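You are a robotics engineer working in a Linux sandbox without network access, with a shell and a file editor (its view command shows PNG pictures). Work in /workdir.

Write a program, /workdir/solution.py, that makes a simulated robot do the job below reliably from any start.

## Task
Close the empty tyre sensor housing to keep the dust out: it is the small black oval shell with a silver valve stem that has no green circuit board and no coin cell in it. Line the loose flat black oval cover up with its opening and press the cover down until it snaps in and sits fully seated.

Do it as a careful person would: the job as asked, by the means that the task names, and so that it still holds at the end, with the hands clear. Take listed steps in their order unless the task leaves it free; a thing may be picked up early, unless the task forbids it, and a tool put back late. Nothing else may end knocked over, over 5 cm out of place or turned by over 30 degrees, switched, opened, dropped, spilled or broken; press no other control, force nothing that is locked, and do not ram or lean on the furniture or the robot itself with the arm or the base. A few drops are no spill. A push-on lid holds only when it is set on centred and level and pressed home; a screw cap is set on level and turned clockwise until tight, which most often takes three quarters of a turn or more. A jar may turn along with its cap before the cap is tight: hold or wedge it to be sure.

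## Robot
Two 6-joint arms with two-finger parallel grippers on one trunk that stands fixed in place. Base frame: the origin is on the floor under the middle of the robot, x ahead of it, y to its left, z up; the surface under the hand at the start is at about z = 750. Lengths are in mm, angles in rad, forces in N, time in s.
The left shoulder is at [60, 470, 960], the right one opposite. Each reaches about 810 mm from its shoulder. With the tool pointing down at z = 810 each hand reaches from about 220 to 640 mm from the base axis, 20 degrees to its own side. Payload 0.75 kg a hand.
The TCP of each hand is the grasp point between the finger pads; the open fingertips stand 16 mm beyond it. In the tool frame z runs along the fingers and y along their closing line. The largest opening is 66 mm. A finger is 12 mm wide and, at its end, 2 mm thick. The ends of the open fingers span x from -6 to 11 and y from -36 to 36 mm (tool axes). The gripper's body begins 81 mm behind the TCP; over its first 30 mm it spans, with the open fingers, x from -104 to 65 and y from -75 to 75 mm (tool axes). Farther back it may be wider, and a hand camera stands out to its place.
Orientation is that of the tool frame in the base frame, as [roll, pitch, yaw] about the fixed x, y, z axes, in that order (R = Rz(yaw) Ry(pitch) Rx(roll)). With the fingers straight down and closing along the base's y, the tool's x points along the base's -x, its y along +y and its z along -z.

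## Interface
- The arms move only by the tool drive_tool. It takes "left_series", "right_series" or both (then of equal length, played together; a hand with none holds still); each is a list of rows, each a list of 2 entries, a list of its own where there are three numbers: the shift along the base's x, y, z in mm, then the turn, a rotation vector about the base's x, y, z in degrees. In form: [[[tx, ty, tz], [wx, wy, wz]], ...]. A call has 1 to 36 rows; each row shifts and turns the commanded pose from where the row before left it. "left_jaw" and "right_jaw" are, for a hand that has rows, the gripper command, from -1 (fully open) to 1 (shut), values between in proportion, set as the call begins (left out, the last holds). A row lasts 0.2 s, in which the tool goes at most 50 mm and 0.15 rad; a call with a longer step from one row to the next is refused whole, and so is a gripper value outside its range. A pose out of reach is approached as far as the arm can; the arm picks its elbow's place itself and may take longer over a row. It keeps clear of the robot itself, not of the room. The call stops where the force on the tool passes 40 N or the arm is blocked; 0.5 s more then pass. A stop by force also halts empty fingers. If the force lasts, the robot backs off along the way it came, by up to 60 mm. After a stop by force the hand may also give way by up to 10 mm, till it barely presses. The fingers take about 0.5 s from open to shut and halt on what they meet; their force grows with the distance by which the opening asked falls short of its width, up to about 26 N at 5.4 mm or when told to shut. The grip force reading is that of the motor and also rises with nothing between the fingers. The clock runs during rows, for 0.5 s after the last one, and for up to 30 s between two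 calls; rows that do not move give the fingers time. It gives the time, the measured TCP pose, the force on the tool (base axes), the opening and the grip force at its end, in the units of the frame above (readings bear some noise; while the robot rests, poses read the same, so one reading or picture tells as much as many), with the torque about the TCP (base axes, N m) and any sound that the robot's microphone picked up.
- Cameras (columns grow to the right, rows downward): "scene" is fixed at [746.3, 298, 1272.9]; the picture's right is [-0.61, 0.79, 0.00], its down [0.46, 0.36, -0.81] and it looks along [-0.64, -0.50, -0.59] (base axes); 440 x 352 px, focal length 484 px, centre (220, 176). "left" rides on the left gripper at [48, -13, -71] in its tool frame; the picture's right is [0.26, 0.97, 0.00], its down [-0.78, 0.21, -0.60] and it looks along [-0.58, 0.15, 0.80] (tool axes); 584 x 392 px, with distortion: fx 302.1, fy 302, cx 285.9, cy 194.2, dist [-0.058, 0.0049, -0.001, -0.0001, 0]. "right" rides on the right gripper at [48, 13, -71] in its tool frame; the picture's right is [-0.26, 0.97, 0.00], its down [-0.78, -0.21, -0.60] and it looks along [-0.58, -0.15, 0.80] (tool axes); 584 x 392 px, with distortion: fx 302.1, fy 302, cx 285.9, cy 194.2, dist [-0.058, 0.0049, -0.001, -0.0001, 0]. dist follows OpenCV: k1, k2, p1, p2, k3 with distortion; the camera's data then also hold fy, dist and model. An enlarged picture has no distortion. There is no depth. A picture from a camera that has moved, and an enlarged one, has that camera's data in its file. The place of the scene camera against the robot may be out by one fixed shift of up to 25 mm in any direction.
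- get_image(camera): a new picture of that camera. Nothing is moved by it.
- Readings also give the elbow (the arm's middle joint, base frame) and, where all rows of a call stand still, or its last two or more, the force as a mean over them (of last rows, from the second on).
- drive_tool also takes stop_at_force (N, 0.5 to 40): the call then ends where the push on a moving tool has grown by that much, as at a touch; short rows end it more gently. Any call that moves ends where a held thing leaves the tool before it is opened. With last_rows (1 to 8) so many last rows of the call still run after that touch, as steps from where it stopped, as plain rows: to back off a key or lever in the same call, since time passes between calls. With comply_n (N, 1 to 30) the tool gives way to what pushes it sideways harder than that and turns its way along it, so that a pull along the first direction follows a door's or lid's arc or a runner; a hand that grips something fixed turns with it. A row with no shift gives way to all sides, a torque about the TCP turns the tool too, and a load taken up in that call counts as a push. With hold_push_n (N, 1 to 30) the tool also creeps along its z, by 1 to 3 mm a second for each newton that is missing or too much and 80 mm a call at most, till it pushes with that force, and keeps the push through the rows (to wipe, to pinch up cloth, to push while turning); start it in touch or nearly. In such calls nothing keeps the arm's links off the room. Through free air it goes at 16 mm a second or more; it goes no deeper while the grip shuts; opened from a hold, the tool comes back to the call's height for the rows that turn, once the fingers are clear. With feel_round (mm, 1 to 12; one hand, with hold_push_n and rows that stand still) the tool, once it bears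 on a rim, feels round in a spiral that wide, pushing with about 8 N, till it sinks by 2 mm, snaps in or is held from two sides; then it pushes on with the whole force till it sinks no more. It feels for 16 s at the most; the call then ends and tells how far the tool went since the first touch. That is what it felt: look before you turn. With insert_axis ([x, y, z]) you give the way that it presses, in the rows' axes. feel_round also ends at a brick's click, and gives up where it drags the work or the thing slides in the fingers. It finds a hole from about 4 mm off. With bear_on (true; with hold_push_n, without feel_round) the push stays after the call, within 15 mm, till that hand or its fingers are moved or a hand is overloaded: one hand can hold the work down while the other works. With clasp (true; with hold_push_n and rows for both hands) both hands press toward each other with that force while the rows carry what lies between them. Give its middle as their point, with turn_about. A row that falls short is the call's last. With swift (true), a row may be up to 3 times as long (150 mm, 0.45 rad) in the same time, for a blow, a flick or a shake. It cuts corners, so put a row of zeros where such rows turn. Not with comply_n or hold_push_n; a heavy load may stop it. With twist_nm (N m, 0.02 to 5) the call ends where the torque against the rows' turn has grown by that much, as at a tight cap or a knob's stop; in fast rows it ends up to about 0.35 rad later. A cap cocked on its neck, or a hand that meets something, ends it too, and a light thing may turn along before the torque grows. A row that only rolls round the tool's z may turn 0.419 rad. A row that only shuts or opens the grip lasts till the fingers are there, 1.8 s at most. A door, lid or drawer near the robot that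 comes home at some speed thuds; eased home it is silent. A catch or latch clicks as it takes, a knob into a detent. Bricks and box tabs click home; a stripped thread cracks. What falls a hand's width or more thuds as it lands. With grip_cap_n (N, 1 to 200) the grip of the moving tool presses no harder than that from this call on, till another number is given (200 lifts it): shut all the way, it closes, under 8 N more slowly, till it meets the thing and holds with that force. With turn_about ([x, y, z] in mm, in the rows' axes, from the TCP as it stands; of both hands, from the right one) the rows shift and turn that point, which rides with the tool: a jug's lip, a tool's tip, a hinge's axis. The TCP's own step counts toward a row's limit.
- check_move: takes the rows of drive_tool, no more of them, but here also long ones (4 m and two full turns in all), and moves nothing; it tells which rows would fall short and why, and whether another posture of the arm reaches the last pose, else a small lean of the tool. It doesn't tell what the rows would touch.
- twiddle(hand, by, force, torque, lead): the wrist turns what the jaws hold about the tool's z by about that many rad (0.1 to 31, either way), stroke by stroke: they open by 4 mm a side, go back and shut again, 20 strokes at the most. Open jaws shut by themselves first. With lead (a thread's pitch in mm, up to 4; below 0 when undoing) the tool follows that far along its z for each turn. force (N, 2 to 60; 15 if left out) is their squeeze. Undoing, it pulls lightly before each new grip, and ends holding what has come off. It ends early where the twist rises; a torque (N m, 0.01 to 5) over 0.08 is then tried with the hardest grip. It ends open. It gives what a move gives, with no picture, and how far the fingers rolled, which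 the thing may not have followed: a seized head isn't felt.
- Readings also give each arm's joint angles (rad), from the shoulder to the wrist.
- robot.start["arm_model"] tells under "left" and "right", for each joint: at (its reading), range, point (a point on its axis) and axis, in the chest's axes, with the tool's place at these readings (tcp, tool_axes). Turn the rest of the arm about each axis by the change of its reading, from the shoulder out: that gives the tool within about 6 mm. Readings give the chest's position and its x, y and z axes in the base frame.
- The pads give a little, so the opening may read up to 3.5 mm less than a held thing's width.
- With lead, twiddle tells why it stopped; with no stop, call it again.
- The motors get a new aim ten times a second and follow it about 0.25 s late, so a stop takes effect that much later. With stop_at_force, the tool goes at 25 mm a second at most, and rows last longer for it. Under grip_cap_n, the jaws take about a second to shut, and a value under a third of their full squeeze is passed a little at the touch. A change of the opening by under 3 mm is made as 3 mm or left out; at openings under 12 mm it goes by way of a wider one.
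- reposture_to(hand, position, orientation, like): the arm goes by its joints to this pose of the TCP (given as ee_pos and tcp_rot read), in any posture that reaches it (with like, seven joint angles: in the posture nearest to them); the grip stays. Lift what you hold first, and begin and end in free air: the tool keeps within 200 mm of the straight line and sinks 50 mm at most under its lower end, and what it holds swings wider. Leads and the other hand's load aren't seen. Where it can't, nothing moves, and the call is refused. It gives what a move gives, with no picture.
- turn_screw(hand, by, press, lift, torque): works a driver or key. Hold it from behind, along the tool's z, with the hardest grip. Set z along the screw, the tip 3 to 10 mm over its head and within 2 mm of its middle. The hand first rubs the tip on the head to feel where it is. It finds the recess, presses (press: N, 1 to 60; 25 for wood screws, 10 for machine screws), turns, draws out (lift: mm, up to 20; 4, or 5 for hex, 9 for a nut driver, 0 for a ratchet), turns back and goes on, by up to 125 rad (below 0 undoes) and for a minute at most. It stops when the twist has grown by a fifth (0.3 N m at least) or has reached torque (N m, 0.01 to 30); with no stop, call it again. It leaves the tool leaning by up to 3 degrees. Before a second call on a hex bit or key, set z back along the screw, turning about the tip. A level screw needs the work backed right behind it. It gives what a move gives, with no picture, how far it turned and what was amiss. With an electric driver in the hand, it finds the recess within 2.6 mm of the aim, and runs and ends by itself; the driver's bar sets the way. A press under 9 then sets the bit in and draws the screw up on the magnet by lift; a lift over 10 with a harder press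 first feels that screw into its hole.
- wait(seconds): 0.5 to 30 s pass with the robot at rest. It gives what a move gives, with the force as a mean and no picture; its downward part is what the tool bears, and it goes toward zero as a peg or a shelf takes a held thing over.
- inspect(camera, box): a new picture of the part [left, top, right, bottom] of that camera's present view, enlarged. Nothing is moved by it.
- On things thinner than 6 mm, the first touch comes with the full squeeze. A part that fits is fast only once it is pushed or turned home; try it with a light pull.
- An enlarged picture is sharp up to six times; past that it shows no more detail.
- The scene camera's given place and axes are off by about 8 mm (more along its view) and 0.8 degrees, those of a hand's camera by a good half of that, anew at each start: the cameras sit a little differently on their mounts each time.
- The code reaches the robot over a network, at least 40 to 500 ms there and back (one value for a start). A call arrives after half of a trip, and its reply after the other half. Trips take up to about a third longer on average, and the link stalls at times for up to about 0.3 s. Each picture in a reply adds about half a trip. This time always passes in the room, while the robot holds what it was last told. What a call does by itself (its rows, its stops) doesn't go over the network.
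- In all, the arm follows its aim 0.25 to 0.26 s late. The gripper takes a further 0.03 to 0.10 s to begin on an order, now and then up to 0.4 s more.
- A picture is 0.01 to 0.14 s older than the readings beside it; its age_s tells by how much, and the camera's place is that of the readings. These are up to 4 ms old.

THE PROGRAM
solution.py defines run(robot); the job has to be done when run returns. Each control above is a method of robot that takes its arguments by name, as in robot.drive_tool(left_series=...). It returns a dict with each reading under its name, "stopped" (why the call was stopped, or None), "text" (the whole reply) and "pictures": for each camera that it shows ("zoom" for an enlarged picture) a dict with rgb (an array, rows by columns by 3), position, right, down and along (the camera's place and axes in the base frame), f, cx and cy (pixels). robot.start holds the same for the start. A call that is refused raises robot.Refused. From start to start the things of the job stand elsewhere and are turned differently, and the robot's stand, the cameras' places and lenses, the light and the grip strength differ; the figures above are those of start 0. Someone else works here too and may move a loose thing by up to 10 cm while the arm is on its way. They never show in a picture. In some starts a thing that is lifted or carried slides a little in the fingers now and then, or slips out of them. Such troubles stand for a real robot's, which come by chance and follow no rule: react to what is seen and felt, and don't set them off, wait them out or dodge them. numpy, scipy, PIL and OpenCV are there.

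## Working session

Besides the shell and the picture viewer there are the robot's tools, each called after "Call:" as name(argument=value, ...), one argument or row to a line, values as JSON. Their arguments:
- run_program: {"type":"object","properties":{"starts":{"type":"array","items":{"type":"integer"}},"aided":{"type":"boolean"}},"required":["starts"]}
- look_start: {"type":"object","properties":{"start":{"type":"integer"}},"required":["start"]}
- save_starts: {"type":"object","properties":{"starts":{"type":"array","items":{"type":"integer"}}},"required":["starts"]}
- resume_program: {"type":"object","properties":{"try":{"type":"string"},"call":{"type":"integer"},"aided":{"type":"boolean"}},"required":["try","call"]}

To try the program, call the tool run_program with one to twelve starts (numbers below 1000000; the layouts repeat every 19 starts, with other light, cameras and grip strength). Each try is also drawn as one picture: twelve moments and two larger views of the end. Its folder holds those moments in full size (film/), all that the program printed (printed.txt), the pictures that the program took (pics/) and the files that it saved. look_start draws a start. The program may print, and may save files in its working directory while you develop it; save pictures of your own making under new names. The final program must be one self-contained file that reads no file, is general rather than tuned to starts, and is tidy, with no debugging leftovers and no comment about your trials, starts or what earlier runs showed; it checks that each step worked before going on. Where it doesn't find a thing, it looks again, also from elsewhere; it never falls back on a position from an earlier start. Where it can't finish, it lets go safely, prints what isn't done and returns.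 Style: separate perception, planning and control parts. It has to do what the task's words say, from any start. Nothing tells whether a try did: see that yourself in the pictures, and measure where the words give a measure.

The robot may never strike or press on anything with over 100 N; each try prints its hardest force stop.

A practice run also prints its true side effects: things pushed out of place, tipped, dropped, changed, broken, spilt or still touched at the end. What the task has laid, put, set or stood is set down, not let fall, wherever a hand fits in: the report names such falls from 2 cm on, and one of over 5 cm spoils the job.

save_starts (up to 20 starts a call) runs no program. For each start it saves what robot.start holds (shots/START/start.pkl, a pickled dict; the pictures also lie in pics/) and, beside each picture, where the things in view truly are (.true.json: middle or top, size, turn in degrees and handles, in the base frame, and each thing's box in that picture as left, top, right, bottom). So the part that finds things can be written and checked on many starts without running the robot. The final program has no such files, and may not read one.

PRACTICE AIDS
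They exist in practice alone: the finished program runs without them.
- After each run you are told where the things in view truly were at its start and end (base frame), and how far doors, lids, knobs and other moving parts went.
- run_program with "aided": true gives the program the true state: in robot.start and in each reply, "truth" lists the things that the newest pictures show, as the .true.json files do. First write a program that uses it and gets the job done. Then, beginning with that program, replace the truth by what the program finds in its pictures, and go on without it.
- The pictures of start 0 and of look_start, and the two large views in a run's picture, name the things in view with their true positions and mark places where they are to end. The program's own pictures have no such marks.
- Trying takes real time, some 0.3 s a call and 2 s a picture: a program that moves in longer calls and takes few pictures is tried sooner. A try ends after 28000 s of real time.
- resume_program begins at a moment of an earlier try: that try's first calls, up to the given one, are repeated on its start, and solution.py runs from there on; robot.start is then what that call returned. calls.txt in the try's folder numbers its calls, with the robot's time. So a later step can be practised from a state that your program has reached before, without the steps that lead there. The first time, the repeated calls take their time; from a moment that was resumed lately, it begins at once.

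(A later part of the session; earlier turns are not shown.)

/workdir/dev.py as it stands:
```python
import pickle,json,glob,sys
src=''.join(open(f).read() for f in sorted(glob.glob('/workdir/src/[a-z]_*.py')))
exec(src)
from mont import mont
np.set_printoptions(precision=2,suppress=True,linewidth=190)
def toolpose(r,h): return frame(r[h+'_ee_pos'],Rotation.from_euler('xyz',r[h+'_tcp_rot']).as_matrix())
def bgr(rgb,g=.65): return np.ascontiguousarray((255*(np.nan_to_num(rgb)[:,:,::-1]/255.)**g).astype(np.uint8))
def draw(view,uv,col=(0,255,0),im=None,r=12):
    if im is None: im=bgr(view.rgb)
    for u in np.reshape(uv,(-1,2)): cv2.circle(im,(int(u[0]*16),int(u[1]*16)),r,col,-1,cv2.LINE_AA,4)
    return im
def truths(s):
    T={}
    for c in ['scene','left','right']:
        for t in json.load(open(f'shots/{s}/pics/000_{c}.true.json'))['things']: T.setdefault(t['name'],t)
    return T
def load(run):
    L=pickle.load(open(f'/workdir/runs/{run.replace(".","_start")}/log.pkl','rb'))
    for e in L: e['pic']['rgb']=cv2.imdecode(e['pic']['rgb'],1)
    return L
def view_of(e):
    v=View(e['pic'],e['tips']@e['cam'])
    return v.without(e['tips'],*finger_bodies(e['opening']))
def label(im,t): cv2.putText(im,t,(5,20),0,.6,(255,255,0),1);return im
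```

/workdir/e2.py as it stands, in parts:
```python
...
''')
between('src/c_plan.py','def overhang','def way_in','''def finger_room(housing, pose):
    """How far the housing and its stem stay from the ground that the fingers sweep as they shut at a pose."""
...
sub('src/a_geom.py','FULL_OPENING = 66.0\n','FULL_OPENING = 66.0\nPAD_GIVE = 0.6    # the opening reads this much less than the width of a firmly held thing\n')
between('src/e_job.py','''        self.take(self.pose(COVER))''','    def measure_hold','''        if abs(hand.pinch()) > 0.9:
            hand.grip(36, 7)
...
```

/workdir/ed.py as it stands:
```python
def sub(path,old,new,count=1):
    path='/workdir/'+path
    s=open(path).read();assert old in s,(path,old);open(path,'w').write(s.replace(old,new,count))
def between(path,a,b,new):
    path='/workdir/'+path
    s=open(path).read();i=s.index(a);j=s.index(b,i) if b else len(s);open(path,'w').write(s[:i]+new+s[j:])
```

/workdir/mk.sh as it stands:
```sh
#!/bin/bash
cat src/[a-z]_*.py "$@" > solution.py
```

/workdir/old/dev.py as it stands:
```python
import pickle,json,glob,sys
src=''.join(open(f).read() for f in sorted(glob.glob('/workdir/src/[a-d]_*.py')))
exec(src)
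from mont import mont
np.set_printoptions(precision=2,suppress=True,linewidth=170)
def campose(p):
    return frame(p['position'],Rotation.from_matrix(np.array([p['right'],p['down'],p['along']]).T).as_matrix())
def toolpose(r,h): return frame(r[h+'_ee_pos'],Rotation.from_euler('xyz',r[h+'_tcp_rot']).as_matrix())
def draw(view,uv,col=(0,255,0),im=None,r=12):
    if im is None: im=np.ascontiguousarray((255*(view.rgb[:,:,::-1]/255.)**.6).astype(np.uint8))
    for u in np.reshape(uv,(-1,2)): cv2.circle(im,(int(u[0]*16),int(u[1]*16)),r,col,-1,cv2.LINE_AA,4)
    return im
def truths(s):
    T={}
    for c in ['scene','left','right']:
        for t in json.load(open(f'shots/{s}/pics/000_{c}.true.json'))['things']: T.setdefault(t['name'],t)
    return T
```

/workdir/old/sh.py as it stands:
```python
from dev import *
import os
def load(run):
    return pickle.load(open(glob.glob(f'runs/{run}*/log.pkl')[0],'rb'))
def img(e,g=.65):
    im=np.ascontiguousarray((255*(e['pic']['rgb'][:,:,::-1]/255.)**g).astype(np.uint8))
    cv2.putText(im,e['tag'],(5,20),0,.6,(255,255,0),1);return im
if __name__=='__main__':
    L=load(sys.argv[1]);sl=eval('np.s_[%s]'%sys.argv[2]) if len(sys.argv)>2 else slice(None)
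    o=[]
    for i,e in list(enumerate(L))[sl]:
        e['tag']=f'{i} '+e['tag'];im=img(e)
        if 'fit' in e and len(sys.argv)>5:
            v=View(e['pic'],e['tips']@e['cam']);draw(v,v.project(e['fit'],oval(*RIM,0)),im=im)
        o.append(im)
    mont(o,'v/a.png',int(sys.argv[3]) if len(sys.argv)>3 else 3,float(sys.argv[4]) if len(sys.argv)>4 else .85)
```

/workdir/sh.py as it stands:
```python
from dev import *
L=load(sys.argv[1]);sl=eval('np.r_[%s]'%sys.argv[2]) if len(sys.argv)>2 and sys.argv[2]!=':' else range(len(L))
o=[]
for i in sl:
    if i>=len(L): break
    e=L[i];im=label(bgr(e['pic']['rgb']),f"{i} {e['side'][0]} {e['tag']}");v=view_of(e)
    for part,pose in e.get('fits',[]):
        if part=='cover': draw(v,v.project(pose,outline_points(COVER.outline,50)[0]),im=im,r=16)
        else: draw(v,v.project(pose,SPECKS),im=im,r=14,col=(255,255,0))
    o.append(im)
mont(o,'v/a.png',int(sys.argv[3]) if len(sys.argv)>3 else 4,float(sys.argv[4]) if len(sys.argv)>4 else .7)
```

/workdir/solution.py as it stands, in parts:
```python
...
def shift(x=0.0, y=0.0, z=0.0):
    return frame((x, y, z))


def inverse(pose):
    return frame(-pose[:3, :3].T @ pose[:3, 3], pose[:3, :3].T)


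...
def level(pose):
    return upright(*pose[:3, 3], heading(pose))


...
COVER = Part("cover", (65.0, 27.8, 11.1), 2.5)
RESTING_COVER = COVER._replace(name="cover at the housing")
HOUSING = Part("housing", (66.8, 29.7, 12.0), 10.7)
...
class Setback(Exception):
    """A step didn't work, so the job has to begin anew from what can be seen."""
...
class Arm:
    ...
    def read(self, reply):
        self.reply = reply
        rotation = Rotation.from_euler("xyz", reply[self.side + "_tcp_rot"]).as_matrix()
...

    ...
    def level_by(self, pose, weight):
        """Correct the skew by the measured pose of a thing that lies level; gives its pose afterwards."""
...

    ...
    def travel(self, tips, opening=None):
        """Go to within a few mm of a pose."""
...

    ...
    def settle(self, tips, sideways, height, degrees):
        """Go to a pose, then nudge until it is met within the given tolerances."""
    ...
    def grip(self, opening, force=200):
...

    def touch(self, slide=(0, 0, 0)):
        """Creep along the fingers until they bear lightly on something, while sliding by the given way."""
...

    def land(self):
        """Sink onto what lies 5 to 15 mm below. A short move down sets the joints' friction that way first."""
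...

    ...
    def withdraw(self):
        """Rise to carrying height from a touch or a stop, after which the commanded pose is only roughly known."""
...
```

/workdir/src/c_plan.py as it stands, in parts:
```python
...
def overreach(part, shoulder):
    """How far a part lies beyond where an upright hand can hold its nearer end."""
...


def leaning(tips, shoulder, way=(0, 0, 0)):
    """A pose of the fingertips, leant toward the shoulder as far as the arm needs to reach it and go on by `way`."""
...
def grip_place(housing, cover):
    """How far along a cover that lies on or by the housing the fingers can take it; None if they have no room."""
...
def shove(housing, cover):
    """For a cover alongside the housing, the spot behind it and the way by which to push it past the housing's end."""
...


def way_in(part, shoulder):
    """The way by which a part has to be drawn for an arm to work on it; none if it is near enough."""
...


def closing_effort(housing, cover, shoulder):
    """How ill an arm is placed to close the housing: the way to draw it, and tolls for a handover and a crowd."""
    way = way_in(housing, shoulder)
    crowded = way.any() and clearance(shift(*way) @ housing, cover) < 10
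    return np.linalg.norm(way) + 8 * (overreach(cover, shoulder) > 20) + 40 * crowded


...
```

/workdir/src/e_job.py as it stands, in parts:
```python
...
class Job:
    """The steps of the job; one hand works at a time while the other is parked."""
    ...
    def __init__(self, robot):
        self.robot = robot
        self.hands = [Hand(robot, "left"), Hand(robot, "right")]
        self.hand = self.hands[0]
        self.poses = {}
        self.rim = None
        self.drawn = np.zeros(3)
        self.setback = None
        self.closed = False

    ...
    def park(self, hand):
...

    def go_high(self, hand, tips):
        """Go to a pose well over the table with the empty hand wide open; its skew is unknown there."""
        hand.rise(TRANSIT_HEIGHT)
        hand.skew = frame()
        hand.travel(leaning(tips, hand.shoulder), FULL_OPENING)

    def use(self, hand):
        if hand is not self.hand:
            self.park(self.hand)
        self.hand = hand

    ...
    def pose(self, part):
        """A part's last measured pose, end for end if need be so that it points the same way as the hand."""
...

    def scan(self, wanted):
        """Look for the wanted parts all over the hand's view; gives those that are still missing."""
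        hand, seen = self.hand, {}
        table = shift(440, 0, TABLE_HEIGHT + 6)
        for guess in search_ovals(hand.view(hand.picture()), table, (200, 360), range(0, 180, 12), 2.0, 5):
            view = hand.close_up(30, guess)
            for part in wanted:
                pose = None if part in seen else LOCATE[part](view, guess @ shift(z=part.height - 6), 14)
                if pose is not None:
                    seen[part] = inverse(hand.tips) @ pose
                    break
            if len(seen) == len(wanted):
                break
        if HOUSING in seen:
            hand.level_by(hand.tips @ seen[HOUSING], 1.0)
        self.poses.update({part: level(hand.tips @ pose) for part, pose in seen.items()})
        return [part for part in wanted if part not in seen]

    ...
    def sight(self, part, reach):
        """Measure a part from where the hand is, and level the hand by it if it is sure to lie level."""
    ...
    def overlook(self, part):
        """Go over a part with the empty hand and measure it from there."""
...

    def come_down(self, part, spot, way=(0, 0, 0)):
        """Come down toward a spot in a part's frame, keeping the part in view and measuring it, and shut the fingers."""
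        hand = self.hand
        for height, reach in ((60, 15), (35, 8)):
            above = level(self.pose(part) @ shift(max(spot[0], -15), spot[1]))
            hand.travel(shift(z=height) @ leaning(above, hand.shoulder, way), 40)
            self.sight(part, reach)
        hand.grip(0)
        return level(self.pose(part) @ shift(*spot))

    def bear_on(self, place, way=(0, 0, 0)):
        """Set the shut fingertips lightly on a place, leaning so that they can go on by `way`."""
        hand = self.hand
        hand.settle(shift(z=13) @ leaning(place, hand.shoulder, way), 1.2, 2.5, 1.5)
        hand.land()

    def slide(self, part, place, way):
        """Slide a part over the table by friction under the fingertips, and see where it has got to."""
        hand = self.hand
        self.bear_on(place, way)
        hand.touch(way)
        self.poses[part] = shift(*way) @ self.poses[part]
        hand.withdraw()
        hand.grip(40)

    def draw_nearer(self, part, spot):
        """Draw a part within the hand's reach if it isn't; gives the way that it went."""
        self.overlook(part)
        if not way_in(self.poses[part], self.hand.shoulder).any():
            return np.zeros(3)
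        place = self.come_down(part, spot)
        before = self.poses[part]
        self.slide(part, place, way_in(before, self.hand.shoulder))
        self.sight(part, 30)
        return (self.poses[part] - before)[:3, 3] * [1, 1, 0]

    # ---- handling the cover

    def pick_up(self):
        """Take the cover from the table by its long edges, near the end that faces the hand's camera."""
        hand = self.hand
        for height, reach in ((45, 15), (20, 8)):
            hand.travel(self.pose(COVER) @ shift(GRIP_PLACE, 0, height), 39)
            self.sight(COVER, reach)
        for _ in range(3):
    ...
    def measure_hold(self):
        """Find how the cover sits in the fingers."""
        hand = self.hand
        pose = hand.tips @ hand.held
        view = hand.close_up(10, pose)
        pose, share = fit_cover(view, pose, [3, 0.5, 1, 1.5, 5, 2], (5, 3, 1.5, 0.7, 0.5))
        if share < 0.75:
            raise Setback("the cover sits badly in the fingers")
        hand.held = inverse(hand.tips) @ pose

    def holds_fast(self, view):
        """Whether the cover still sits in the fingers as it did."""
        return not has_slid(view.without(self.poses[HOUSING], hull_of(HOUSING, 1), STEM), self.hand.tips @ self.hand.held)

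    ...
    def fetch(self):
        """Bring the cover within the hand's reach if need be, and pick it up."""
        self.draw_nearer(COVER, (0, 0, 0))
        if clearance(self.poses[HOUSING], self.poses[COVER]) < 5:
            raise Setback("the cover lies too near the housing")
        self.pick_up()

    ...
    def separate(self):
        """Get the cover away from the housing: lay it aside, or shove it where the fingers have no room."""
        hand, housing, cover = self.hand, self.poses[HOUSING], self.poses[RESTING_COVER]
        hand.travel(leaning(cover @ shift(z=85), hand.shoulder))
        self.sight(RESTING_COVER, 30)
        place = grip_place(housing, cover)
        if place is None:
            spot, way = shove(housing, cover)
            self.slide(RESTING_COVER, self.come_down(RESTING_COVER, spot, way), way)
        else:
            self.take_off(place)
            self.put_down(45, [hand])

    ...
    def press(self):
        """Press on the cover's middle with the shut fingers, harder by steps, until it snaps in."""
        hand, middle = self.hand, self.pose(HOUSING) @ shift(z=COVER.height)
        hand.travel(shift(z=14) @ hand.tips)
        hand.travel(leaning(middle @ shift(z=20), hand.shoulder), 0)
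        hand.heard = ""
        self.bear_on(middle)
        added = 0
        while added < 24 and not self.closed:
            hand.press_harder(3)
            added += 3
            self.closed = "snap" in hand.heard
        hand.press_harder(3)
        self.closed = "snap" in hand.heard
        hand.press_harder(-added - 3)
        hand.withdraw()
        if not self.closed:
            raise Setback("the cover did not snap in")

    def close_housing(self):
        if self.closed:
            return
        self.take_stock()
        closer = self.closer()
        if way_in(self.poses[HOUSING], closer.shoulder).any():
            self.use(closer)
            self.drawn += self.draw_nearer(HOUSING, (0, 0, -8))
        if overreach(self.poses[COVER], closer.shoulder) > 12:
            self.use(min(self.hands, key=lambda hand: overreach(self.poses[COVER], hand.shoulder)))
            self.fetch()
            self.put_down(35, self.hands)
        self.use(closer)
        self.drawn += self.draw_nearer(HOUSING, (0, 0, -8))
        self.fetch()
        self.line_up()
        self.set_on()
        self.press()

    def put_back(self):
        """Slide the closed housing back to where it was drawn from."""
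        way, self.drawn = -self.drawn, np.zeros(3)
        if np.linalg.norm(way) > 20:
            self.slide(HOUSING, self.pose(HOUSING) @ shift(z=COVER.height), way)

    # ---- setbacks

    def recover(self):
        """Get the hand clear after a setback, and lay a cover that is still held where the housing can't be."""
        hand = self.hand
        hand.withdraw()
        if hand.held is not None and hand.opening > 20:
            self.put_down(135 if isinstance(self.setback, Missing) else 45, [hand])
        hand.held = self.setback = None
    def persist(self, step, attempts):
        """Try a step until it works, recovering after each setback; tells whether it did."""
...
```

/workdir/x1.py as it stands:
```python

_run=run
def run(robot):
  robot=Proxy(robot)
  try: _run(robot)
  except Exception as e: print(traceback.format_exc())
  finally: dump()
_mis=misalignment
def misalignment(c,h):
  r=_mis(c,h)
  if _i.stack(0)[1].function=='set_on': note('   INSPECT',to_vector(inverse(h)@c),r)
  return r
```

```bash
cd /workdir && grep -E "truth r cover|slid|measure_hold" runs/048_start122/dbg.txt | sed -n '3,40p' | cut -c1-130; python3 sh.py 048.122 20,22,23,27,29,35,37,46 4 .6
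```

```text
[13] c38 l measure_hold<pick_ cove 0.96 rel [-18.52  -0.25   1.59  -0.7   -1.03  -0.04] abs [396.5  53.3 790.4] 90.8 [-0.8 -0.9]
      truth r cover [355.0, -6.0, 751.0] -91.0 0 [750.0, 753.0]
      truth r cover [352.0, -4.0, 790.0] -91.0 5 [787.0, 793.0]
[20] c74 r measure_hold<pick_ cove 1.00 rel [-19.54   0.52   2.25  -3.96   0.93  -0.35] abs [349.5   3.2 791.1] -89.1 [-4.4  0.7]
      truth r cover [376.0, -144.0, 791.0] -122.0 14 [781.0, 802.0]
      truth r cover [374.0, -145.0, 781.0] -121.0 15 [771.0, 792.0]
[22] slid True [0.0, 0.48]
[23] c80 r measure_hold<line_ cove 0.84 rel [-18.54   0.28  -0.74  -0.06 -13.88   0.77] abs [ 372.5 -137.   784.2] -118.0 [  4.1 -
      truth r cover [375.0, -146.0, 784.0] -121.0 1 [782.0, 786.0]
      truth r cover [365.0, -158.0, 781.0] -121.0 1 [779.0, 783.0]
      truth r cover [360.0, -167.0, 776.0] -121.0 1 [774.0, 778.0]
      truth r cover [359.0, -169.0, 771.0] -121.0 1 [768.0, 773.0]
[27] slid True [0.0, 0.98]
      truth r cover [371.0, -144.0, 784.0] -121.0 3 [781.0, 787.0]
[28] slid True [0.0, 1.0]
[29] c95 r measure_hold<line_ cove 0.92 rel [-18.03   0.11  -2.96   0.96 -16.49   0.73] abs [ 365.5 -135.6  785.4] -118.2 [ 1.2 -2
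      truth r cover [372.0, -142.0, 784.0] -120.0 1 [782.0, 786.0]
      truth r cover [365.0, -158.0, 782.0] -121.0 1 [780.0, 784.0]
      truth r cover [360.0, -168.0, 776.0] -121.0 1 [773.0, 778.0]
      truth r cover [359.0, -169.0, 771.0] -121.0 2 [769.0, 774.0]
      truth r cover [358.0, -168.0, 771.0] -121.0 2 [768.0, 773.0]
      truth r cover [358.0, -169.0, 769.0] -121.0 3 [765.0, 772.0]
[35] slid True [0.0, 1.0]
      truth r cover [371.0, -141.0, 783.0] -121.0 5 [779.0, 788.0]
[36] slid True [0.0, 1.0]
      truth r cover [371.0, -141.0, 783.0] -121.0 5 [778.0, 787.0]
[37] c122 r measure_hold<line_ cove 0.93 rel [-17.68   0.32  -5.59   1.04 -20.58   0.9 ] abs [ 365.8 -132.8  783.8] -118.0 [ 0.1 -
      truth r cover [372.0, -142.0, 785.0] -121.0 1 [783.0, 787.0]
      truth r cover [364.0, -158.0, 780.0] -121.0 1 [778.0, 782.0]
      truth r cover [360.0, -167.0, 775.0] -121.0 1 [773.0, 777.0]
      truth r cover [359.0, -170.0, 771.0] -121.0 2 [769.0, 774.0]
      truth r cover [358.0, -170.0, 771.0] -121.0 2 [769.0, 773.0]
      truth r cover [359.0, -169.0, 772.0] -121.0 2 [769.0, 774.0]
      truth r cover [358.0, -168.0, 770.0] -121.0 4 [766.0, 774.0]
[44] slid True [0.0, 1.0]
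      truth r cover [372.0, -144.0, 782.0] -121.0 6 [777.0, 787.0]
[45] slid True [0.0, 0.98]
[46] c161 r measure_hold<line_ cove 0.82 rel [-16.69   0.25  -7.17   1.29 -25.49   0.94] abs [ 365.3 -135.4  783.6] -117.9 [ 0.4 -
```

View /workdir/v/a.png

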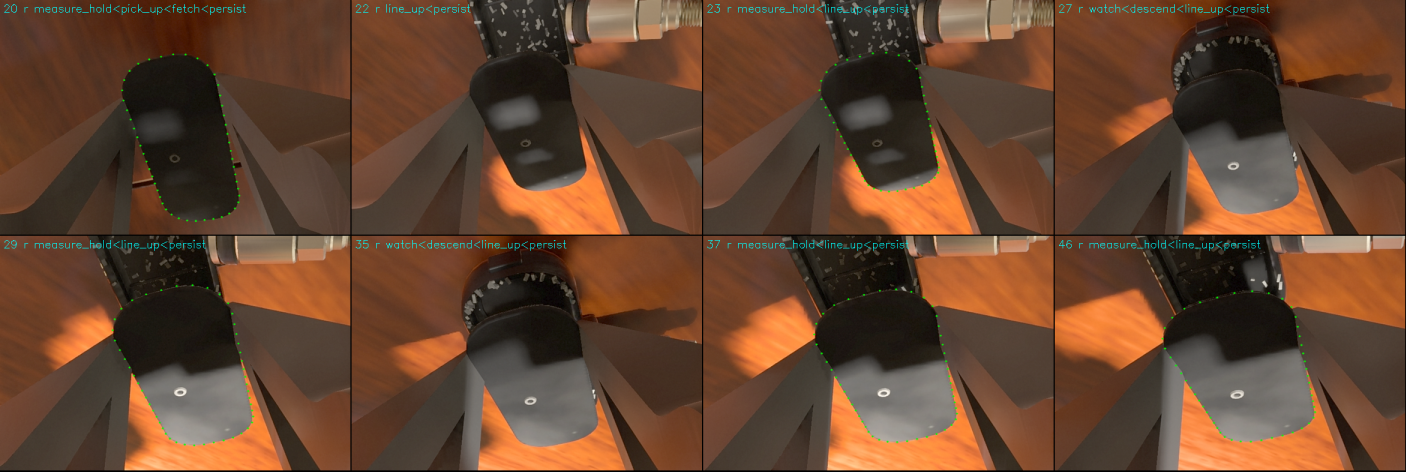

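```bash
cd /workdir && python3 - <<'EOF'
from ed import *
between('src/e_job.py','    def draw_nearer(self','    # ---- handling the cover','''    def draw_nearer(self, part):
        """Go over a part, and draw it within the hand's reach if it isn't. The housing is drawn by its floor."""
        for _ in range(3):
            self.overlook(part)
            way = way_in(self.poses[part], self.hand.shoulder)
            if not way.any():
                return
            self.handled |= part is HOUSING
            self.slide(part, (0, 0, -8 if part is HOUSING else 0), way)
        raise Setback(f"the {part.name} would not come nearer")

''')
between('src/e_job.py','    def come_down(self','    def draw_nearer(self','''    def bear_on(self, place, way=(0, 0, 0)):
        """Set the fingertips lightly on a place, leaning so that they can go on by `way`."""
        hand = self.hand
        hand.settle(shift(z=13) @ leaning(place, hand.shoulder, way), 1.2, 2.5, 1.5)
        hand.land()

    def slide(self, part, spot, way):
        """Set the shut fingertips on a spot in a part's frame, measuring it on the way down, and slide them."""
        hand = self.hand
        for height, reach in ((60, 15), (35, 8)):
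            in_view = level(self.pose(part) @ shift(max(spot[0], -15), spot[1]))
            hand.travel(shift(z=height) @ leaning(in_view, hand.shoulder, way), 40)
            self.sight(part, reach)
        hand.grip(0)
        self.bear_on(level(self.pose(part) @ shift(*spot)), way)
        hand.touch(way)
        self.poses[part] = shift(*way) @ self.poses[part]
        hand.withdraw()

''')
sub('src/e_job.py','self.draw_nearer(COVER, (0, 0, 0))','self.draw_nearer(COVER)')
sub('src/e_job.py','self.drawn += self.draw_nearer(HOUSING, (0, 0, -8))','self.draw_nearer(HOUSING)',2)
sub('src/e_job.py','''            spot, way = shove(housing, cover)
            self.slide(RESTING_COVER, self.come_down(RESTING_COVER, spot, way), way)
''','''            self.slide(RESTING_COVER, *shove(housing, cover))
''')
sub('src/e_job.py','''        place = grip_place(housing, cover)
''','''        self.handled = True
        place = grip_place(housing, cover)
''')
sub('src/e_job.py','''        self.drawn = np.zeros(3)
        self.setback''','''        self.home = None
        self.handled = False
        self.setback''')
sub('src/e_job.py','''        if HOUSING in seen:
            hand.level_by(hand.tips @ seen[HOUSING], 1.0)
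''','''        if HOUSING in seen:
            housing = hand.level_by(hand.tips @ seen[HOUSING], 1.0)
            self.home = housing if self.home is None else self.home
''')
sub('src/e_job.py','''        hand.heard = ""
        self.bear_on(middle)
''','''        hand.heard = ""
        self.poses[RESTING_COVER] = middle
        self.bear_on(middle)
''')
between('src/e_job.py','    def put_back(self):','    # ---- setbacks','''    def put_back(self):
        """If the fingers have been at the housing, slide it back by its cover to where it was first seen."""
        for _ in range(3):
            if self.closed and self.handled:
                self.overlook(RESTING_COVER)
            way = way_home(self.poses[RESTING_COVER], self.home, self.hand.shoulder)
            if not self.handled or np.linalg.norm(way) < 25:
                return
            self.slide(RESTING_COVER, (0, 0, 0), way)
        raise Setback("the housing would not slide back")

''')
sub('src/c_plan.py','def closing_effort(','''def way_home(part, home, shoulder):
    """The way from a part back to its home, as far as a leaning hand can follow it."""
    ways = np.linspace((home - part)[:3, 3] * [1, 1, 0], np.zeros(3), 21)
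    return next((way for way in ways if overreach(shift(*way) @ part, shoulder) < 60), ways[-1])


def closing_effort(''')
sub('src/e_job.py','''        if share < 0.75:
            raise Setback("the cover sits badly in the fingers")
        hand.held = inverse(hand.tips) @ pose
''','''        held = inverse(hand.tips) @ pose
        if share < 0.75 or held[2, 2] < np.cos(np.radians(15)):
            raise Setback("the cover sits badly in the fingers")
        hand.held = held
''')
between('src/e_job.py','    def put_back(self):','    # ---- setbacks','''    def put_back(self):
        """Slide the closed housing back by its cover to where it was first seen."""
        for _ in range(3):
            self.overlook(RESTING_COVER)
            way = way_home(self.poses[RESTING_COVER], self.home, self.hand.shoulder)
            if np.linalg.norm(way) < 25:
                return
            self.slide(RESTING_COVER, (0, 0, 0), way)
        raise Setback("the housing would not slide back")

''')
EOF
cat > src/f_run.py <<'EOF'


def run(robot):
    job = Job(robot)
    if job.persist(job.prepare, 3):
        job.persist(job.close_housing, 12)
    if not job.closed:
        print("Not done: the cover has not snapped into the housing.")
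    elif job.handled and not job.persist(job.put_back, 3):
        print("Not done: the housing is closed, but not back in its place.")
    if not job.persist(job.stand_clear, 3):
        print("Not done: the hand could not be parked.")
EOF
python3 - <<'EOF'
from ed import *
sub('src/e_job.py','''    def go_high(self''','''    def stand_clear(self):
        self.park(self.hand)

    def go_high(self''')
sub('src/e_job.py','''        if hand is not self.hand:
            self.park(self.hand)
''','''        if hand is not self.hand:
            self.stand_clear()
''')
EOF
./mk.sh xlib.py x1.py && python3 -c "import ast;ast.parse(open('solution.py').read())"
```

```text
(no output)
```

```bash
cd /workdir && python3 - <<'EOF'
from ed import *
sub('src/e_job.py','''            self.overlook(RESTING_COVER)
            way = way_home(self.poses[RESTING_COVER], self.home, self.hand.shoulder)
            if np.linalg.norm(way) < 25:
                return
            self.slide(RESTING_COVER, (0, 0, 0), way)
''','''            way = way_home(self.poses[RESTING_COVER], self.home, self.hand.shoulder)
            if np.linalg.norm(way) < 25:
                return
            self.slide(RESTING_COVER, (0, 0, 0), way)
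            self.overlook(RESTING_COVER)
''')
sub('src/e_job.py','for height, reach in ((60, 15), (35, 8)):\n            in_view','for height, reach in ((60, 30), (35, 8)):\n            in_view')
EOF
./mk.sh xlib.py x1.py && python3 -c "import ast;ast.parse(open('solution.py').read())"
```

```text
(no output)
```

Call:
run_program(
  starts=[140,144,145,146,159,163,164,165],
  aided=true,
)

```text
start 140: the program ran to its end; ended at 224 s after 197 calls; force stops 0; side effects: none; picture: runs/049_start140/film.png
truly, at the start (base frame, mm): empty sensor housing middle [482.0, -4.0, 763.0], turned 31.0 degrees; sensor cover middle [450.0, 100.0, 751.0], turned -90.0 degrees; valve nut middle [478.0, 9.0, 764.0], turned to 0.0 degrees (shut 0.0, open 720.0); spares box lid middle [670.0, 176.0, 898.0], turned to -0.0 degrees (shut 0.0, open 150.0); spares box middle [672.0, 184.0, 825.0], turned -21.0 degrees; nail brush middle [540.0, 430.0, 767.0], turned -115.0 degrees; old coin cell middle [650.0, -156.0, 753.0], turned -77.0 degrees; sensor board middle [656.0, -181.0, 753.0], turned -77.0 degrees; zip bag flap middle [676.0, -56.0, 752.0], turned to -0.0 degrees (shut 0.0, open 120.0); zip bag middle [687.0, -70.0, 753.0], turned -90.0 degrees; new coin cell middle [699.0, -85.0, 753.0], turned 28.0 degrees
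truly, at the end (base frame, mm): empty sensor housing middle [487.0, 13.0, 763.0], turned 10.0 degrees; nail brush middle [540.0, 430.0, 767.0], turned -115.0 degrees; bare sensor board middle [572.0, -547.0, 753.0], turned -95.0 degrees; tester button middle [600.0, -593.0, 774.0], slid to -0.0 (shut 0.0, open 2.0)
truly, parts that move: valve nut turns from 0 (shut) to 720 (open) degrees: 0 at the start, 0 to 0 on the way, -0 at the end; spares box lid turns from 0 (shut) to 150 (open) degrees: -0 at the start, -0 to -0 on the way, -0 at the end; zip bag flap turns from 0 (shut) to 120 (open) degrees: -0 at the start, -0 to -0 on the way, -0 at the end; lamp switch slides from 0 (shut) to 12 (open) mm: 12 at the start, 12 to 12 on the way, 12 at the end; tester button slides from 0 (shut) to 2 (open) mm: -0 at the start, -0 to -0 on the way, -0 at the end; zip bag flap turns from 0 (shut) to 120 (open) degrees: -0 at the start, -0 to -0 on the way, -0 at the end; zip bag flap turns from 0 (shut) to 120 (open) degrees: -0 at the start, -0 to -0 on the way, -0 at the end; valve nut turns from 0 (shut) to 720 (open) degrees: 0 at the start, 0 to 0 on the way, 0 at the end
Setback: the housing is not where it was.
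Setback: the cover lies too near the housing.

start 144: the program ran to its end; ended at 221 s after 160 calls; force stops 0; side effects: none; picture: runs/049_start144/film.png
truly, at the start (base frame, mm): empty sensor housing middle [523.0, -104.0, 763.0], turned 123.0 degrees; spares box lid middle [620.0, 176.0, 898.0], turned to -0.0 degrees (shut 0.0, open 150.0); sensor cover middle [400.0, 100.0, 751.0], turned -90.0 degrees; valve nut middle [510.0, -108.0, 764.0], turned to 0.0 degrees (shut 0.0, open 720.0); spares box middle [622.0, 184.0, 825.0], turned -21.0 degrees; nail brush middle [490.0, 430.0, 767.0], turned -115.0 degrees; old coin cell middle [600.0, -156.0, 753.0], turned -77.0 degrees; sensor board middle [606.0, -181.0, 753.0], turned -77.0 degrees; thread spool middle [664.0, 168.0, 774.0], turned -90.0 degrees; zip bag flap middle [626.0, -56.0, 752.0], turned to -0.0 degrees (shut 0.0, open 120.0); zip bag middle [637.0, -70.0, 753.0], turned -90.0 degrees; new coin cell middle [649.0, -85.0, 753.0], turned 28.0 degrees; zip bag flap middle [666.0, -157.0, 752.0], turned to -0.0 degrees (shut 0.0, open 120.0); zip bag middle [675.0, -171.0, 753.0], turned -90.0 degrees; new coin cell middle [684.0, -137.0, 755.0], turned -66.0 degrees; new coin cell middle [688.0, -184.0, 753.0], turned -132.0 degrees
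truly, at the end (base frame, mm): empty sensor housing middle [529.0, -91.0, 763.0], turned 123.0 degrees; bare sensor board middle [522.0, -547.0, 753.0], turned -95.0 degrees; tester button middle [550.0, -593.0, 774.0], slid to -0.0 (shut 0.0, open 2.0); sponge middle [565.0, 570.0, 766.0]; spares box lid middle [620.0, 176.0, 898.0], turned to -0.0 degrees (shut 0.0, open 150.0); valve nut middle [516.0, -95.0, 764.0], turned to 0.0 degrees (shut 0.0, open 720.0); marker pen middle [490.0, 680.0, 759.0], turned -15.0 degrees; spares box middle [622.0, 184.0, 825.0], turned -21.0 degrees
truly, parts that move: spares box lid turns from 0 (shut) to 150 (open) degrees: -0 at the start, -0 to -0 on the way, -0 at the end; valve nut turns from 0 (shut) to 720 (open) degrees: 0 at the start, 0 to 0 on the way, 0 at the end; zip bag flap turns from 0 (shut) to 120 (open) degrees: -0 at the start, -0 to -0 on the way, -0 at the end; zip bag flap turns from 0 (shut) to 120 (open) degrees: -0 at the start, -0 to -0 on the way, -0 at the end; zip bag flap turns from 0 (shut) to 120 (open) degrees: -0 at the start, -0 to -0 on the way, -0 at the end; lamp switch slides from 0 (shut) to 12 (open) mm: 12 at the start, 12 to 12 on the way, 12 at the end; tester button slides from 0 (shut) to 2 (open) mm: -0 at the start, -0 to -0 on the way, -0 at the end; zip bag flap turns from 0 (shut) to 120 (open) degrees: -0 at the start, -0 to -0 on the way, -0 at the end

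start 145: the program ran to its end; ended at 302 s after 199 calls; force stops 0; side effects: none; picture: runs/049_start145/film.png
truly, at the start (base frame, mm): empty sensor housing middle [462.0, 0.0, 763.0], turned -20.0 degrees; old coin cell middle [564.0, -778.0, 753.0], turned 110.0 degrees; read button middle [609.0, -738.0, 774.0], slid to -0.0 (shut 0.0, open 2.0); new coin cell middle [561.0, -652.0, 753.0], turned -50.0 degrees; reader switch middle [609.0, -680.0, 777.0], slid to 0.0 (shut 0.0, open 12.0); sensor cover middle [450.0, 100.0, 751.0], turned -90.0 degrees; sensor reader middle [675.0, -710.0, 762.0], turned -90.0 degrees; spares box lid middle [670.0, 176.0, 898.0], turned to -0.0 degrees (shut 0.0, open 150.0); tip thermometer middle [670.0, -835.0, 762.0], turned -90.0 degrees; brass wool tin middle [615.0, -935.0, 765.0], turned -90.0 degrees; cell tester middle [650.0, -585.0, 764.0], turned -90.0 degrees; valve nut middle [469.0, 11.0, 764.0], turned to 0.0 degrees (shut 0.0, open 720.0); nail brush middle [540.0, 430.0, 767.0], turned -115.0 degrees; spares box middle [672.0, 185.0, 825.0], turned -21.0 degrees; flux dish middle [675.0, -1015.0, 762.0], turned -90.0 degrees; desoldering braid reel middle [768.0, -599.0, 755.0], turned -78.0 degrees
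truly, at the end (base frame, mm): empty sensor housing middle [467.0, 0.0, 763.0], turned -2.0 degrees; nail brush middle [540.0, 430.0, 767.0], turned -115.0 degrees; bare sensor board middle [572.0, -547.0, 753.0], turned -95.0 degrees; tester button middle [600.0, -593.0, 774.0], slid to -0.0 (shut 0.0, open 2.0)
truly, parts that move: read button slides from 0 (shut) to 2 (open) mm: -0 at the start, -0 to -0 on the way, -0 at the end; reader switch slides from 0 (shut) to 12 (open) mm: 0 at the start, 0 to 0 on the way, 0 at the end; spares box lid turns from 0 (shut) to 150 (open) degrees: -0 at the start, -0 to -0 on the way, -0 at the end; valve nut turns from 0 (shut) to 720 (open) degrees: 0 at the start, 0 to 0 on the way, 0 at the end; lamp switch slides from 0 (shut) to 12 (open) mm: 12 at the start, 12 to 12 on the way, 12 at the end; tester button slides from 0 (shut) to 2 (open) mm: -0 at the start, -0 to -0 on the way, -0 at the end; zip bag flap turns from 0 (shut) to 120 (open) degrees: -0 at the start, -0 to -0 on the way, -0 at the end; zip bag flap turns from 0 (shut) to 120 (open) degrees: -0 at the start, -0 to -0 on the way, -0 at the end
Setback: the housing is not where it was.

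start 146: the program ran to its end; ended at 197 s after 145 calls; force stops 0; side effects: none; picture: runs/049_start146/film.png
truly, at the start (base frame, mm): empty sensor housing middle [458.0, 34.0, 763.0], turned 42.0 degrees; sensor cover middle [400.0, 150.0, 751.0], turned -90.0 degrees; spares box lid middle [620.0, 226.0, 898.0], turned to -0.0 degrees (shut 0.0, open 150.0); valve nut middle [452.0, 46.0, 764.0], turned to 0.0 degrees (shut 0.0, open 720.0); spares box middle [622.0, 235.0, 825.0], turned -21.0 degrees; thread spool middle [664.0, 218.0, 774.0], turned -90.0 degrees; old coin cell middle [600.0, -106.0, 753.0], turned -77.0 degrees; sensor board middle [606.0, -130.0, 753.0], turned -77.0 degrees
truly, at the end (base frame, mm): empty sensor housing middle [457.0, 32.0, 763.0], turned 42.0 degrees; bare sensor board middle [522.0, -497.0, 753.0], turned -95.0 degrees; tester button middle [550.0, -543.0, 774.0], slid to -0.0 (shut 0.0, open 2.0); new coin cell middle [511.0, -602.0, 753.0], turned -50.0 degrees; spares box lid middle [620.0, 226.0, 898.0], turned to -0.0 degrees (shut 0.0, open 150.0); cell tester middle [600.0, -535.0, 764.0], turned -90.0 degrees; spares box middle [622.0, 235.0, 825.0], turned -21.0 degrees; reader switch middle [559.0, -630.0, 777.0], slid to 0.0 (shut 0.0, open 12.0); valve nut middle [451.0, 44.0, 764.0], turned to 0.0 degrees (shut 0.0, open 720.0); sponge middle [565.0, 620.0, 766.0]
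truly, parts that move: spares box lid turns from 0 (shut) to 150 (open) degrees: -0 at the start, -0 to -0 on the way, -0 at the end; valve nut turns from 0 (shut) to 720 (open) degrees: 0 at the start, 0 to 0 on the way, 0 at the end; lamp switch slides from 0 (shut) to 12 (open) mm: 12 at the start, 12 to 12 on the way, 12 at the end; tester button slides from 0 (shut) to 2 (open) mm: -0 at the start, -0 to -0 on the way, -0 at the end; reader switch slides from 0 (shut) to 12 (open) mm: 0 at the start, 0 to 0 on the way, 0 at the end; zip bag flap turns from 0 (shut) to 120 (open) degrees: -0 at the start, -0 to -0 on the way, -0 at the end; zip bag flap turns from 0 (shut) to 120 (open) degrees: -0 at the start, -0 to -0 on the way, -0 at the end; zip bag flap turns from 0 (shut) to 120 (open) degrees: -0 at the start, -0 to -0 on the way, -0 at the end

start 159: the program ran to its end; ended at 243 s after 176 calls; force stops 0; side effects: none; picture: runs/049_start159/film.png
truly, at the start (base frame, mm): empty sensor housing middle [482.0, -4.0, 763.0], turned 31.0 degrees; valve nut middle [478.0, 9.0, 764.0], turned to 0.0 degrees (shut 0.0, open 720.0); spares box lid middle [670.0, 176.0, 898.0], turned to -0.0 degrees (shut 0.0, open 150.0); nail brush middle [540.0, 430.0, 767.0], turned -115.0 degrees; sensor cover middle [450.0, 100.0, 751.0], turned -90.0 degrees; spares box middle [672.0, 185.0, 825.0], turned -21.0 degrees; old coin cell middle [650.0, -156.0, 753.0], turned -77.0 degrees; sensor board middle [656.0, -180.0, 753.0], turned -77.0 degrees; zip bag flap middle [676.0, -56.0, 752.0], turned to -0.0 degrees (shut 0.0, open 120.0); zip bag middle [687.0, -70.0, 753.0], turned -90.0 degrees; new coin cell middle [699.0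, -84.0, 753.0], turned 28.0 degrees; zip bag flap middle [716.0, -157.0, 752.0], turned to -0.0 degrees (shut 0.0, open 120.0); zip bag middle [725.0, -171.0, 753.0], turned -90.0 degrees; new coin cell middle [734.0, -137.0, 755.0], turned -65.0 degrees; sponge middle [615.0, 570.0, 766.0]; new coin cell middle [738.0, -184.0, 753.0], turned -132.0 degrees
truly, at the end (base frame, mm): empty sensor housing middle [486.0, 4.0, 763.0], turned 32.0 degrees; nail brush middle [540.0, 430.0, 767.0], turned -115.0 degrees; bare sensor board middle [572.0, -547.0, 753.0], turned -95.0 degrees; tester button middle [600.0, -593.0, 774.0], slid to -0.0 (shut 0.0, open 2.0)
truly, parts that move: valve nut turns from 0 (shut) to 720 (open) degrees: 0 at the start, 0 to 0 on the way, 0 at the end; spares box lid turns from 0 (shut) to 150 (open) degrees: -0 at the start, -0 to -0 on the way, -0 at the end; zip bag flap turns from 0 (shut) to 120 (open) degrees: -0 at the start, -0 to -0 on the way, -0 at the end; zip bag flap turns from 0 (shut) to 120 (open) degrees: -0 at the start, -0 to -0 on the way, -0 at the end; zip bag flap turns from 0 (shut) to 120 (open) degrees: -0 at the start, -0 to -0 on the way, -0 at the end; lamp switch slides from 0 (shut) to 12 (open) mm: 12 at the start, 12 to 12 on the way, 12 at the end; tester button slides from 0 (shut) to 2 (open) mm: -0 at the start, -0 to -0 on the way, -0 at the end; zip bag flap turns from 0 (shut) to 120 (open) degrees: -0 at the start, -0 to -0 on the way, -0 at the end

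start 163: the program ran to its end; ended at 263 s after 192 calls; force stops 0; side effects: none; picture: runs/049_start163/film.png
truly, at the start (base frame, mm): empty sensor housing middle [523.0, -104.0, 763.0], turned 123.0 degrees; valve nut middle [510.0, -108.0, 764.0], turned to 0.0 degrees (shut 0.0, open 720.0); sensor cover middle [400.0, 100.0, 751.0], turned -90.0 degrees; spares box lid middle [620.0, 176.0, 898.0], turned to -0.0 degrees (shut 0.0, open 150.0); old coin cell middle [600.0, -156.0, 753.0], turned -77.0 degrees; sensor board middle [606.0, -181.0, 753.0], turned -77.0 degrees; spares box middle [622.0, 184.0, 825.0], turned -21.0 degrees; zip bag flap middle [626.0, -56.0, 752.0], turned to -0.0 degrees (shut 0.0, open 120.0); zip bag middle [637.0, -70.0, 753.0], turned -90.0 degrees; new coin cell middle [649.0, -85.0, 753.0], turned 28.0 degrees; zip bag flap middle [666.0, -157.0, 752.0], turned to -0.0 degrees (shut 0.0, open 120.0); zip bag middle [675.0, -171.0, 753.0], turned -90.0 degrees; new coin cell middle [684.0, -137.0, 755.0], turned -66.0 degrees; new coin cell middle [688.0, -184.0, 753.0], turned -132.0 degrees; zip bag middle [699.0, -123.0, 755.0], turned -90.0 degrees; nail brush middle [490.0, 430.0, 767.0], turned -115.0 degrees
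truly, at the end (base frame, mm): empty sensor housing middle [531.0, -89.0, 763.0], turned 123.0 degrees; bare sensor board middle [522.0, -547.0, 753.0], turned -95.0 degrees; tester button middle [550.0, -593.0, 774.0], slid to -0.0 (shut 0.0, open 2.0); sponge middle [565.0, 570.0, 766.0]; spares box lid middle [620.0, 176.0, 898.0], turned to -0.0 degrees (shut 0.0, open 150.0); new coin cell middle [511.0, -652.0, 753.0], turned -50.0 degrees; valve nut middle [518.0, -93.0, 764.0], turned to 0.0 degrees (shut 0.0, open 720.0); marker pen middle [490.0, 680.0, 759.0], turned -15.0 degrees; spares box middle [622.0, 184.0, 825.0], turned -21.0 degrees
truly, parts that move: valve nut turns from 0 (shut) to 720 (open) degrees: 0 at the start, 0 to 0 on the way, 0 at the end; spares box lid turns from 0 (shut) to 150 (open) degrees: -0 at the start, -0 to -0 on the way, -0 at the end; zip bag flap turns from 0 (shut) to 120 (open) degrees: -0 at the start, -0 to -0 on the way, -0 at the end; zip bag flap turns from 0 (shut) to 120 (open) degrees: -0 at the start, -0 to -0 on the way, -0 at the end; lamp switch slides from 0 (shut) to 12 (open) mm: 12 at the start, 12 to 12 on the way, 12 at the end; tester button slides from 0 (shut) to 2 (open) mm: -0 at the start, -0 to -0 on the way, -0 at the end; zip bag flap turns from 0 (shut) to 120 (open) degrees: -0 at the start, -0 to -0 on the way, -0 at the end; zip bag flap turns from 0 (shut) to 120 (open) degrees: -0 at the start, -0 to -0 on the way, -0 at the end
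Setback: the right arm stopped in row 5 (right hand): the held thing left the tool; the commanded pose is now the measured one.

start 164: the program ran to its end; ended at 228 s after 199 calls; force stops 0; side effects: none; picture: runs/049_start164/film.png
truly, at the start (base frame, mm): empty sensor housing middle [462.0, 0.0, 763.0], turned -20.0 degrees; spares box lid middle [670.0, 176.0, 898.0], turned to -0.0 degrees (shut 0.0, open 150.0); sensor cover middle [450.0, 100.0, 751.0], turned -90.0 degrees; spares box middle [672.0, 185.0, 825.0], turned -21.0 degrees; nail brush middle [540.0, 430.0, 767.0], turned -115.0 degrees; valve nut middle [469.0, 11.0, 764.0], turned to 0.0 degrees (shut 0.0, open 720.0); sponge middle [615.0, 570.0, 766.0]; old coin cell middle [650.0, -156.0, 753.0], turned -77.0 degrees; sensor board middle [656.0, -180.0, 753.0], turned -77.0 degrees; zip bag flap middle [676.0, -56.0, 752.0], turned to -0.0 degrees (shut 0.0, open 120.0); old coin cell middle [746.0, -13.0, 755.0], turned -83.0 degrees; zip bag middle [687.0, -70.0, 753.0], turned -90.0 degrees; open tyre sensor middle [766.0, -23.0, 763.0], turned -83.0 degrees; new coin cell middle [699.0, -84.0, 753.0], turned 28.0 degrees
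truly, at the end (base frame, mm): empty sensor housing middle [467.0, -1.0, 763.0], turned -20.0 degrees; lamp switch middle [333.0, 586.0, 786.0], slid to 12.0 (shut 0.0, open 12.0); nail brush middle [540.0, 430.0, 767.0], turned -115.0 degrees; bare sensor board middle [572.0, -547.0, 753.0], turned -95.0 degrees; tester button middle [600.0, -593.0, 774.0], slid to -0.0 (shut 0.0, open 2.0)
truly, parts that move: spares box lid turns from 0 (shut) to 150 (open) degrees: -0 at the start, -0 to -0 on the way, -0 at the end; valve nut turns from 0 (shut) to 720 (open) degrees: 0 at the start, 0 to 0 on the way, -0 at the end; zip bag flap turns from 0 (shut) to 120 (open) degrees: -0 at the start, -0 to -0 on the way, -0 at the end; lamp switch slides from 0 (shut) to 12 (open) mm: 12 at the start, 12 to 12 on the way, 12 at the end; tester button slides from 0 (shut) to 2 (open) mm: -0 at the start, -0 to -0 on the way, -0 at the end; zip bag flap turns from 0 (shut) to 120 (open) degrees: -0 at the start, -0 to -0 on the way, -0 at the end; zip bag flap turns from 0 (shut) to 120 (open) degrees: -0 at the start, -0 to -0 on the way, -0 at the end; zip bag flap turns from 0 (shut) to 120 (open) degrees: -0 at the start, -0 to -0 on the way, -0 at the end
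Setback: the cover sits badly in the fingers.

start 165: the program ran to its end; ended at 190 s after 161 calls; force stops 0; side effects: none; picture: runs/049_start165/film.png
truly, at the start (base frame, mm): empty sensor housing middle [458.0, 34.0, 763.0], turned 42.0 degrees; valve nut middle [452.0, 46.0, 764.0], turned to 0.0 degrees (shut 0.0, open 720.0); sensor cover middle [400.0, 150.0, 751.0], turned -90.0 degrees; spares box lid middle [620.0, 226.0, 898.0], turned to -0.0 degrees (shut 0.0, open 150.0); old coin cell middle [600.0, -106.0, 753.0], turned -77.0 degrees; sensor board middle [606.0, -131.0, 753.0], turned -77.0 degrees; zip bag flap middle [626.0, -6.0, 752.0], turned to -0.0 degrees (shut 0.0, open 120.0); zip bag middle [637.0, -20.0, 753.0], turned -90.0 degrees; new coin cell middle [649.0, -35.0, 753.0], turned 28.0 degrees; spares box middle [622.0, 234.0, 825.0], turned -21.0 degrees; zip bag flap middle [666.0, -107.0, 752.0], turned to -0.0 degrees (shut 0.0, open 120.0); new coin cell middle [684.0, -87.0, 755.0], turned -66.0 degrees; zip bag middle [675.0, -121.0, 753.0], turned -90.0 degrees; zip bag middle [699.0, -73.0, 755.0], turned -90.0 degrees; new coin cell middle [688.0, -134.0, 753.0], turned -132.0 degrees; sensor board middle [699.0, 12.0, 755.0], turned -83.0 degrees
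truly, at the end (base frame, mm): empty sensor housing middle [459.0, 40.0, 763.0], turned 28.0 degrees; nail brush middle [490.0, 480.0, 767.0], turned -115.0 degrees; bare sensor board middle [522.0, -497.0, 753.0], turned -95.0 degrees; tester button middle [550.0, -543.0, 774.0], slid to -0.0 (shut 0.0, open 2.0); new coin cell middle [511.0, -602.0, 753.0], turned -50.0 degrees; spares box lid middle [620.0, 226.0, 898.0], turned to -0.0 degrees (shut 0.0, open 150.0); spares box middle [622.0, 234.0, 825.0], turned -21.0 degrees; cell tester middle [600.0, -535.0, 764.0], turned -90.0 degrees; reader switch middle [559.0, -630.0, 777.0], slid to 0.0 (shut 0.0, open 12.0); valve nut middle [456.0, 52.0, 764.0], turned to -0.0 degrees (shut 0.0, open 720.0); sponge middle [565.0, 620.0, 766.0]
truly, parts that move: valve nut turns from 0 (shut) to 720 (open) degrees: 0 at the start, 0 to 0 on the way, -0 at the end; spares box lid turns from 0 (shut) to 150 (open) degrees: -0 at the start, -0 to -0 on the way, -0 at the end; zip bag flap turns from 0 (shut) to 120 (open) degrees: -0 at the start, -0 to -0 on the way, -0 at the end; zip bag flap turns from 0 (shut) to 120 (open) degrees: -0 at the start, -0 to -0 on the way, -0 at the end; lamp switch slides from 0 (shut) to 12 (open) mm: 12 at the start, 12 to 12 on the way, 12 at the end; tester button slides from 0 (shut) to 2 (open) mm: -0 at the start, -0 to -0 on the way, -0 at the end; reader switch slides from 0 (shut) to 12 (open) mm: 0 at the start, 0 to 0 on the way, 0 at the end; zip bag flap turns from 0 (shut) to 120 (open) degrees: -0 at the start, -0 to -0 on the way, -0 at the end
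Setback: the housing is not where it was.
```

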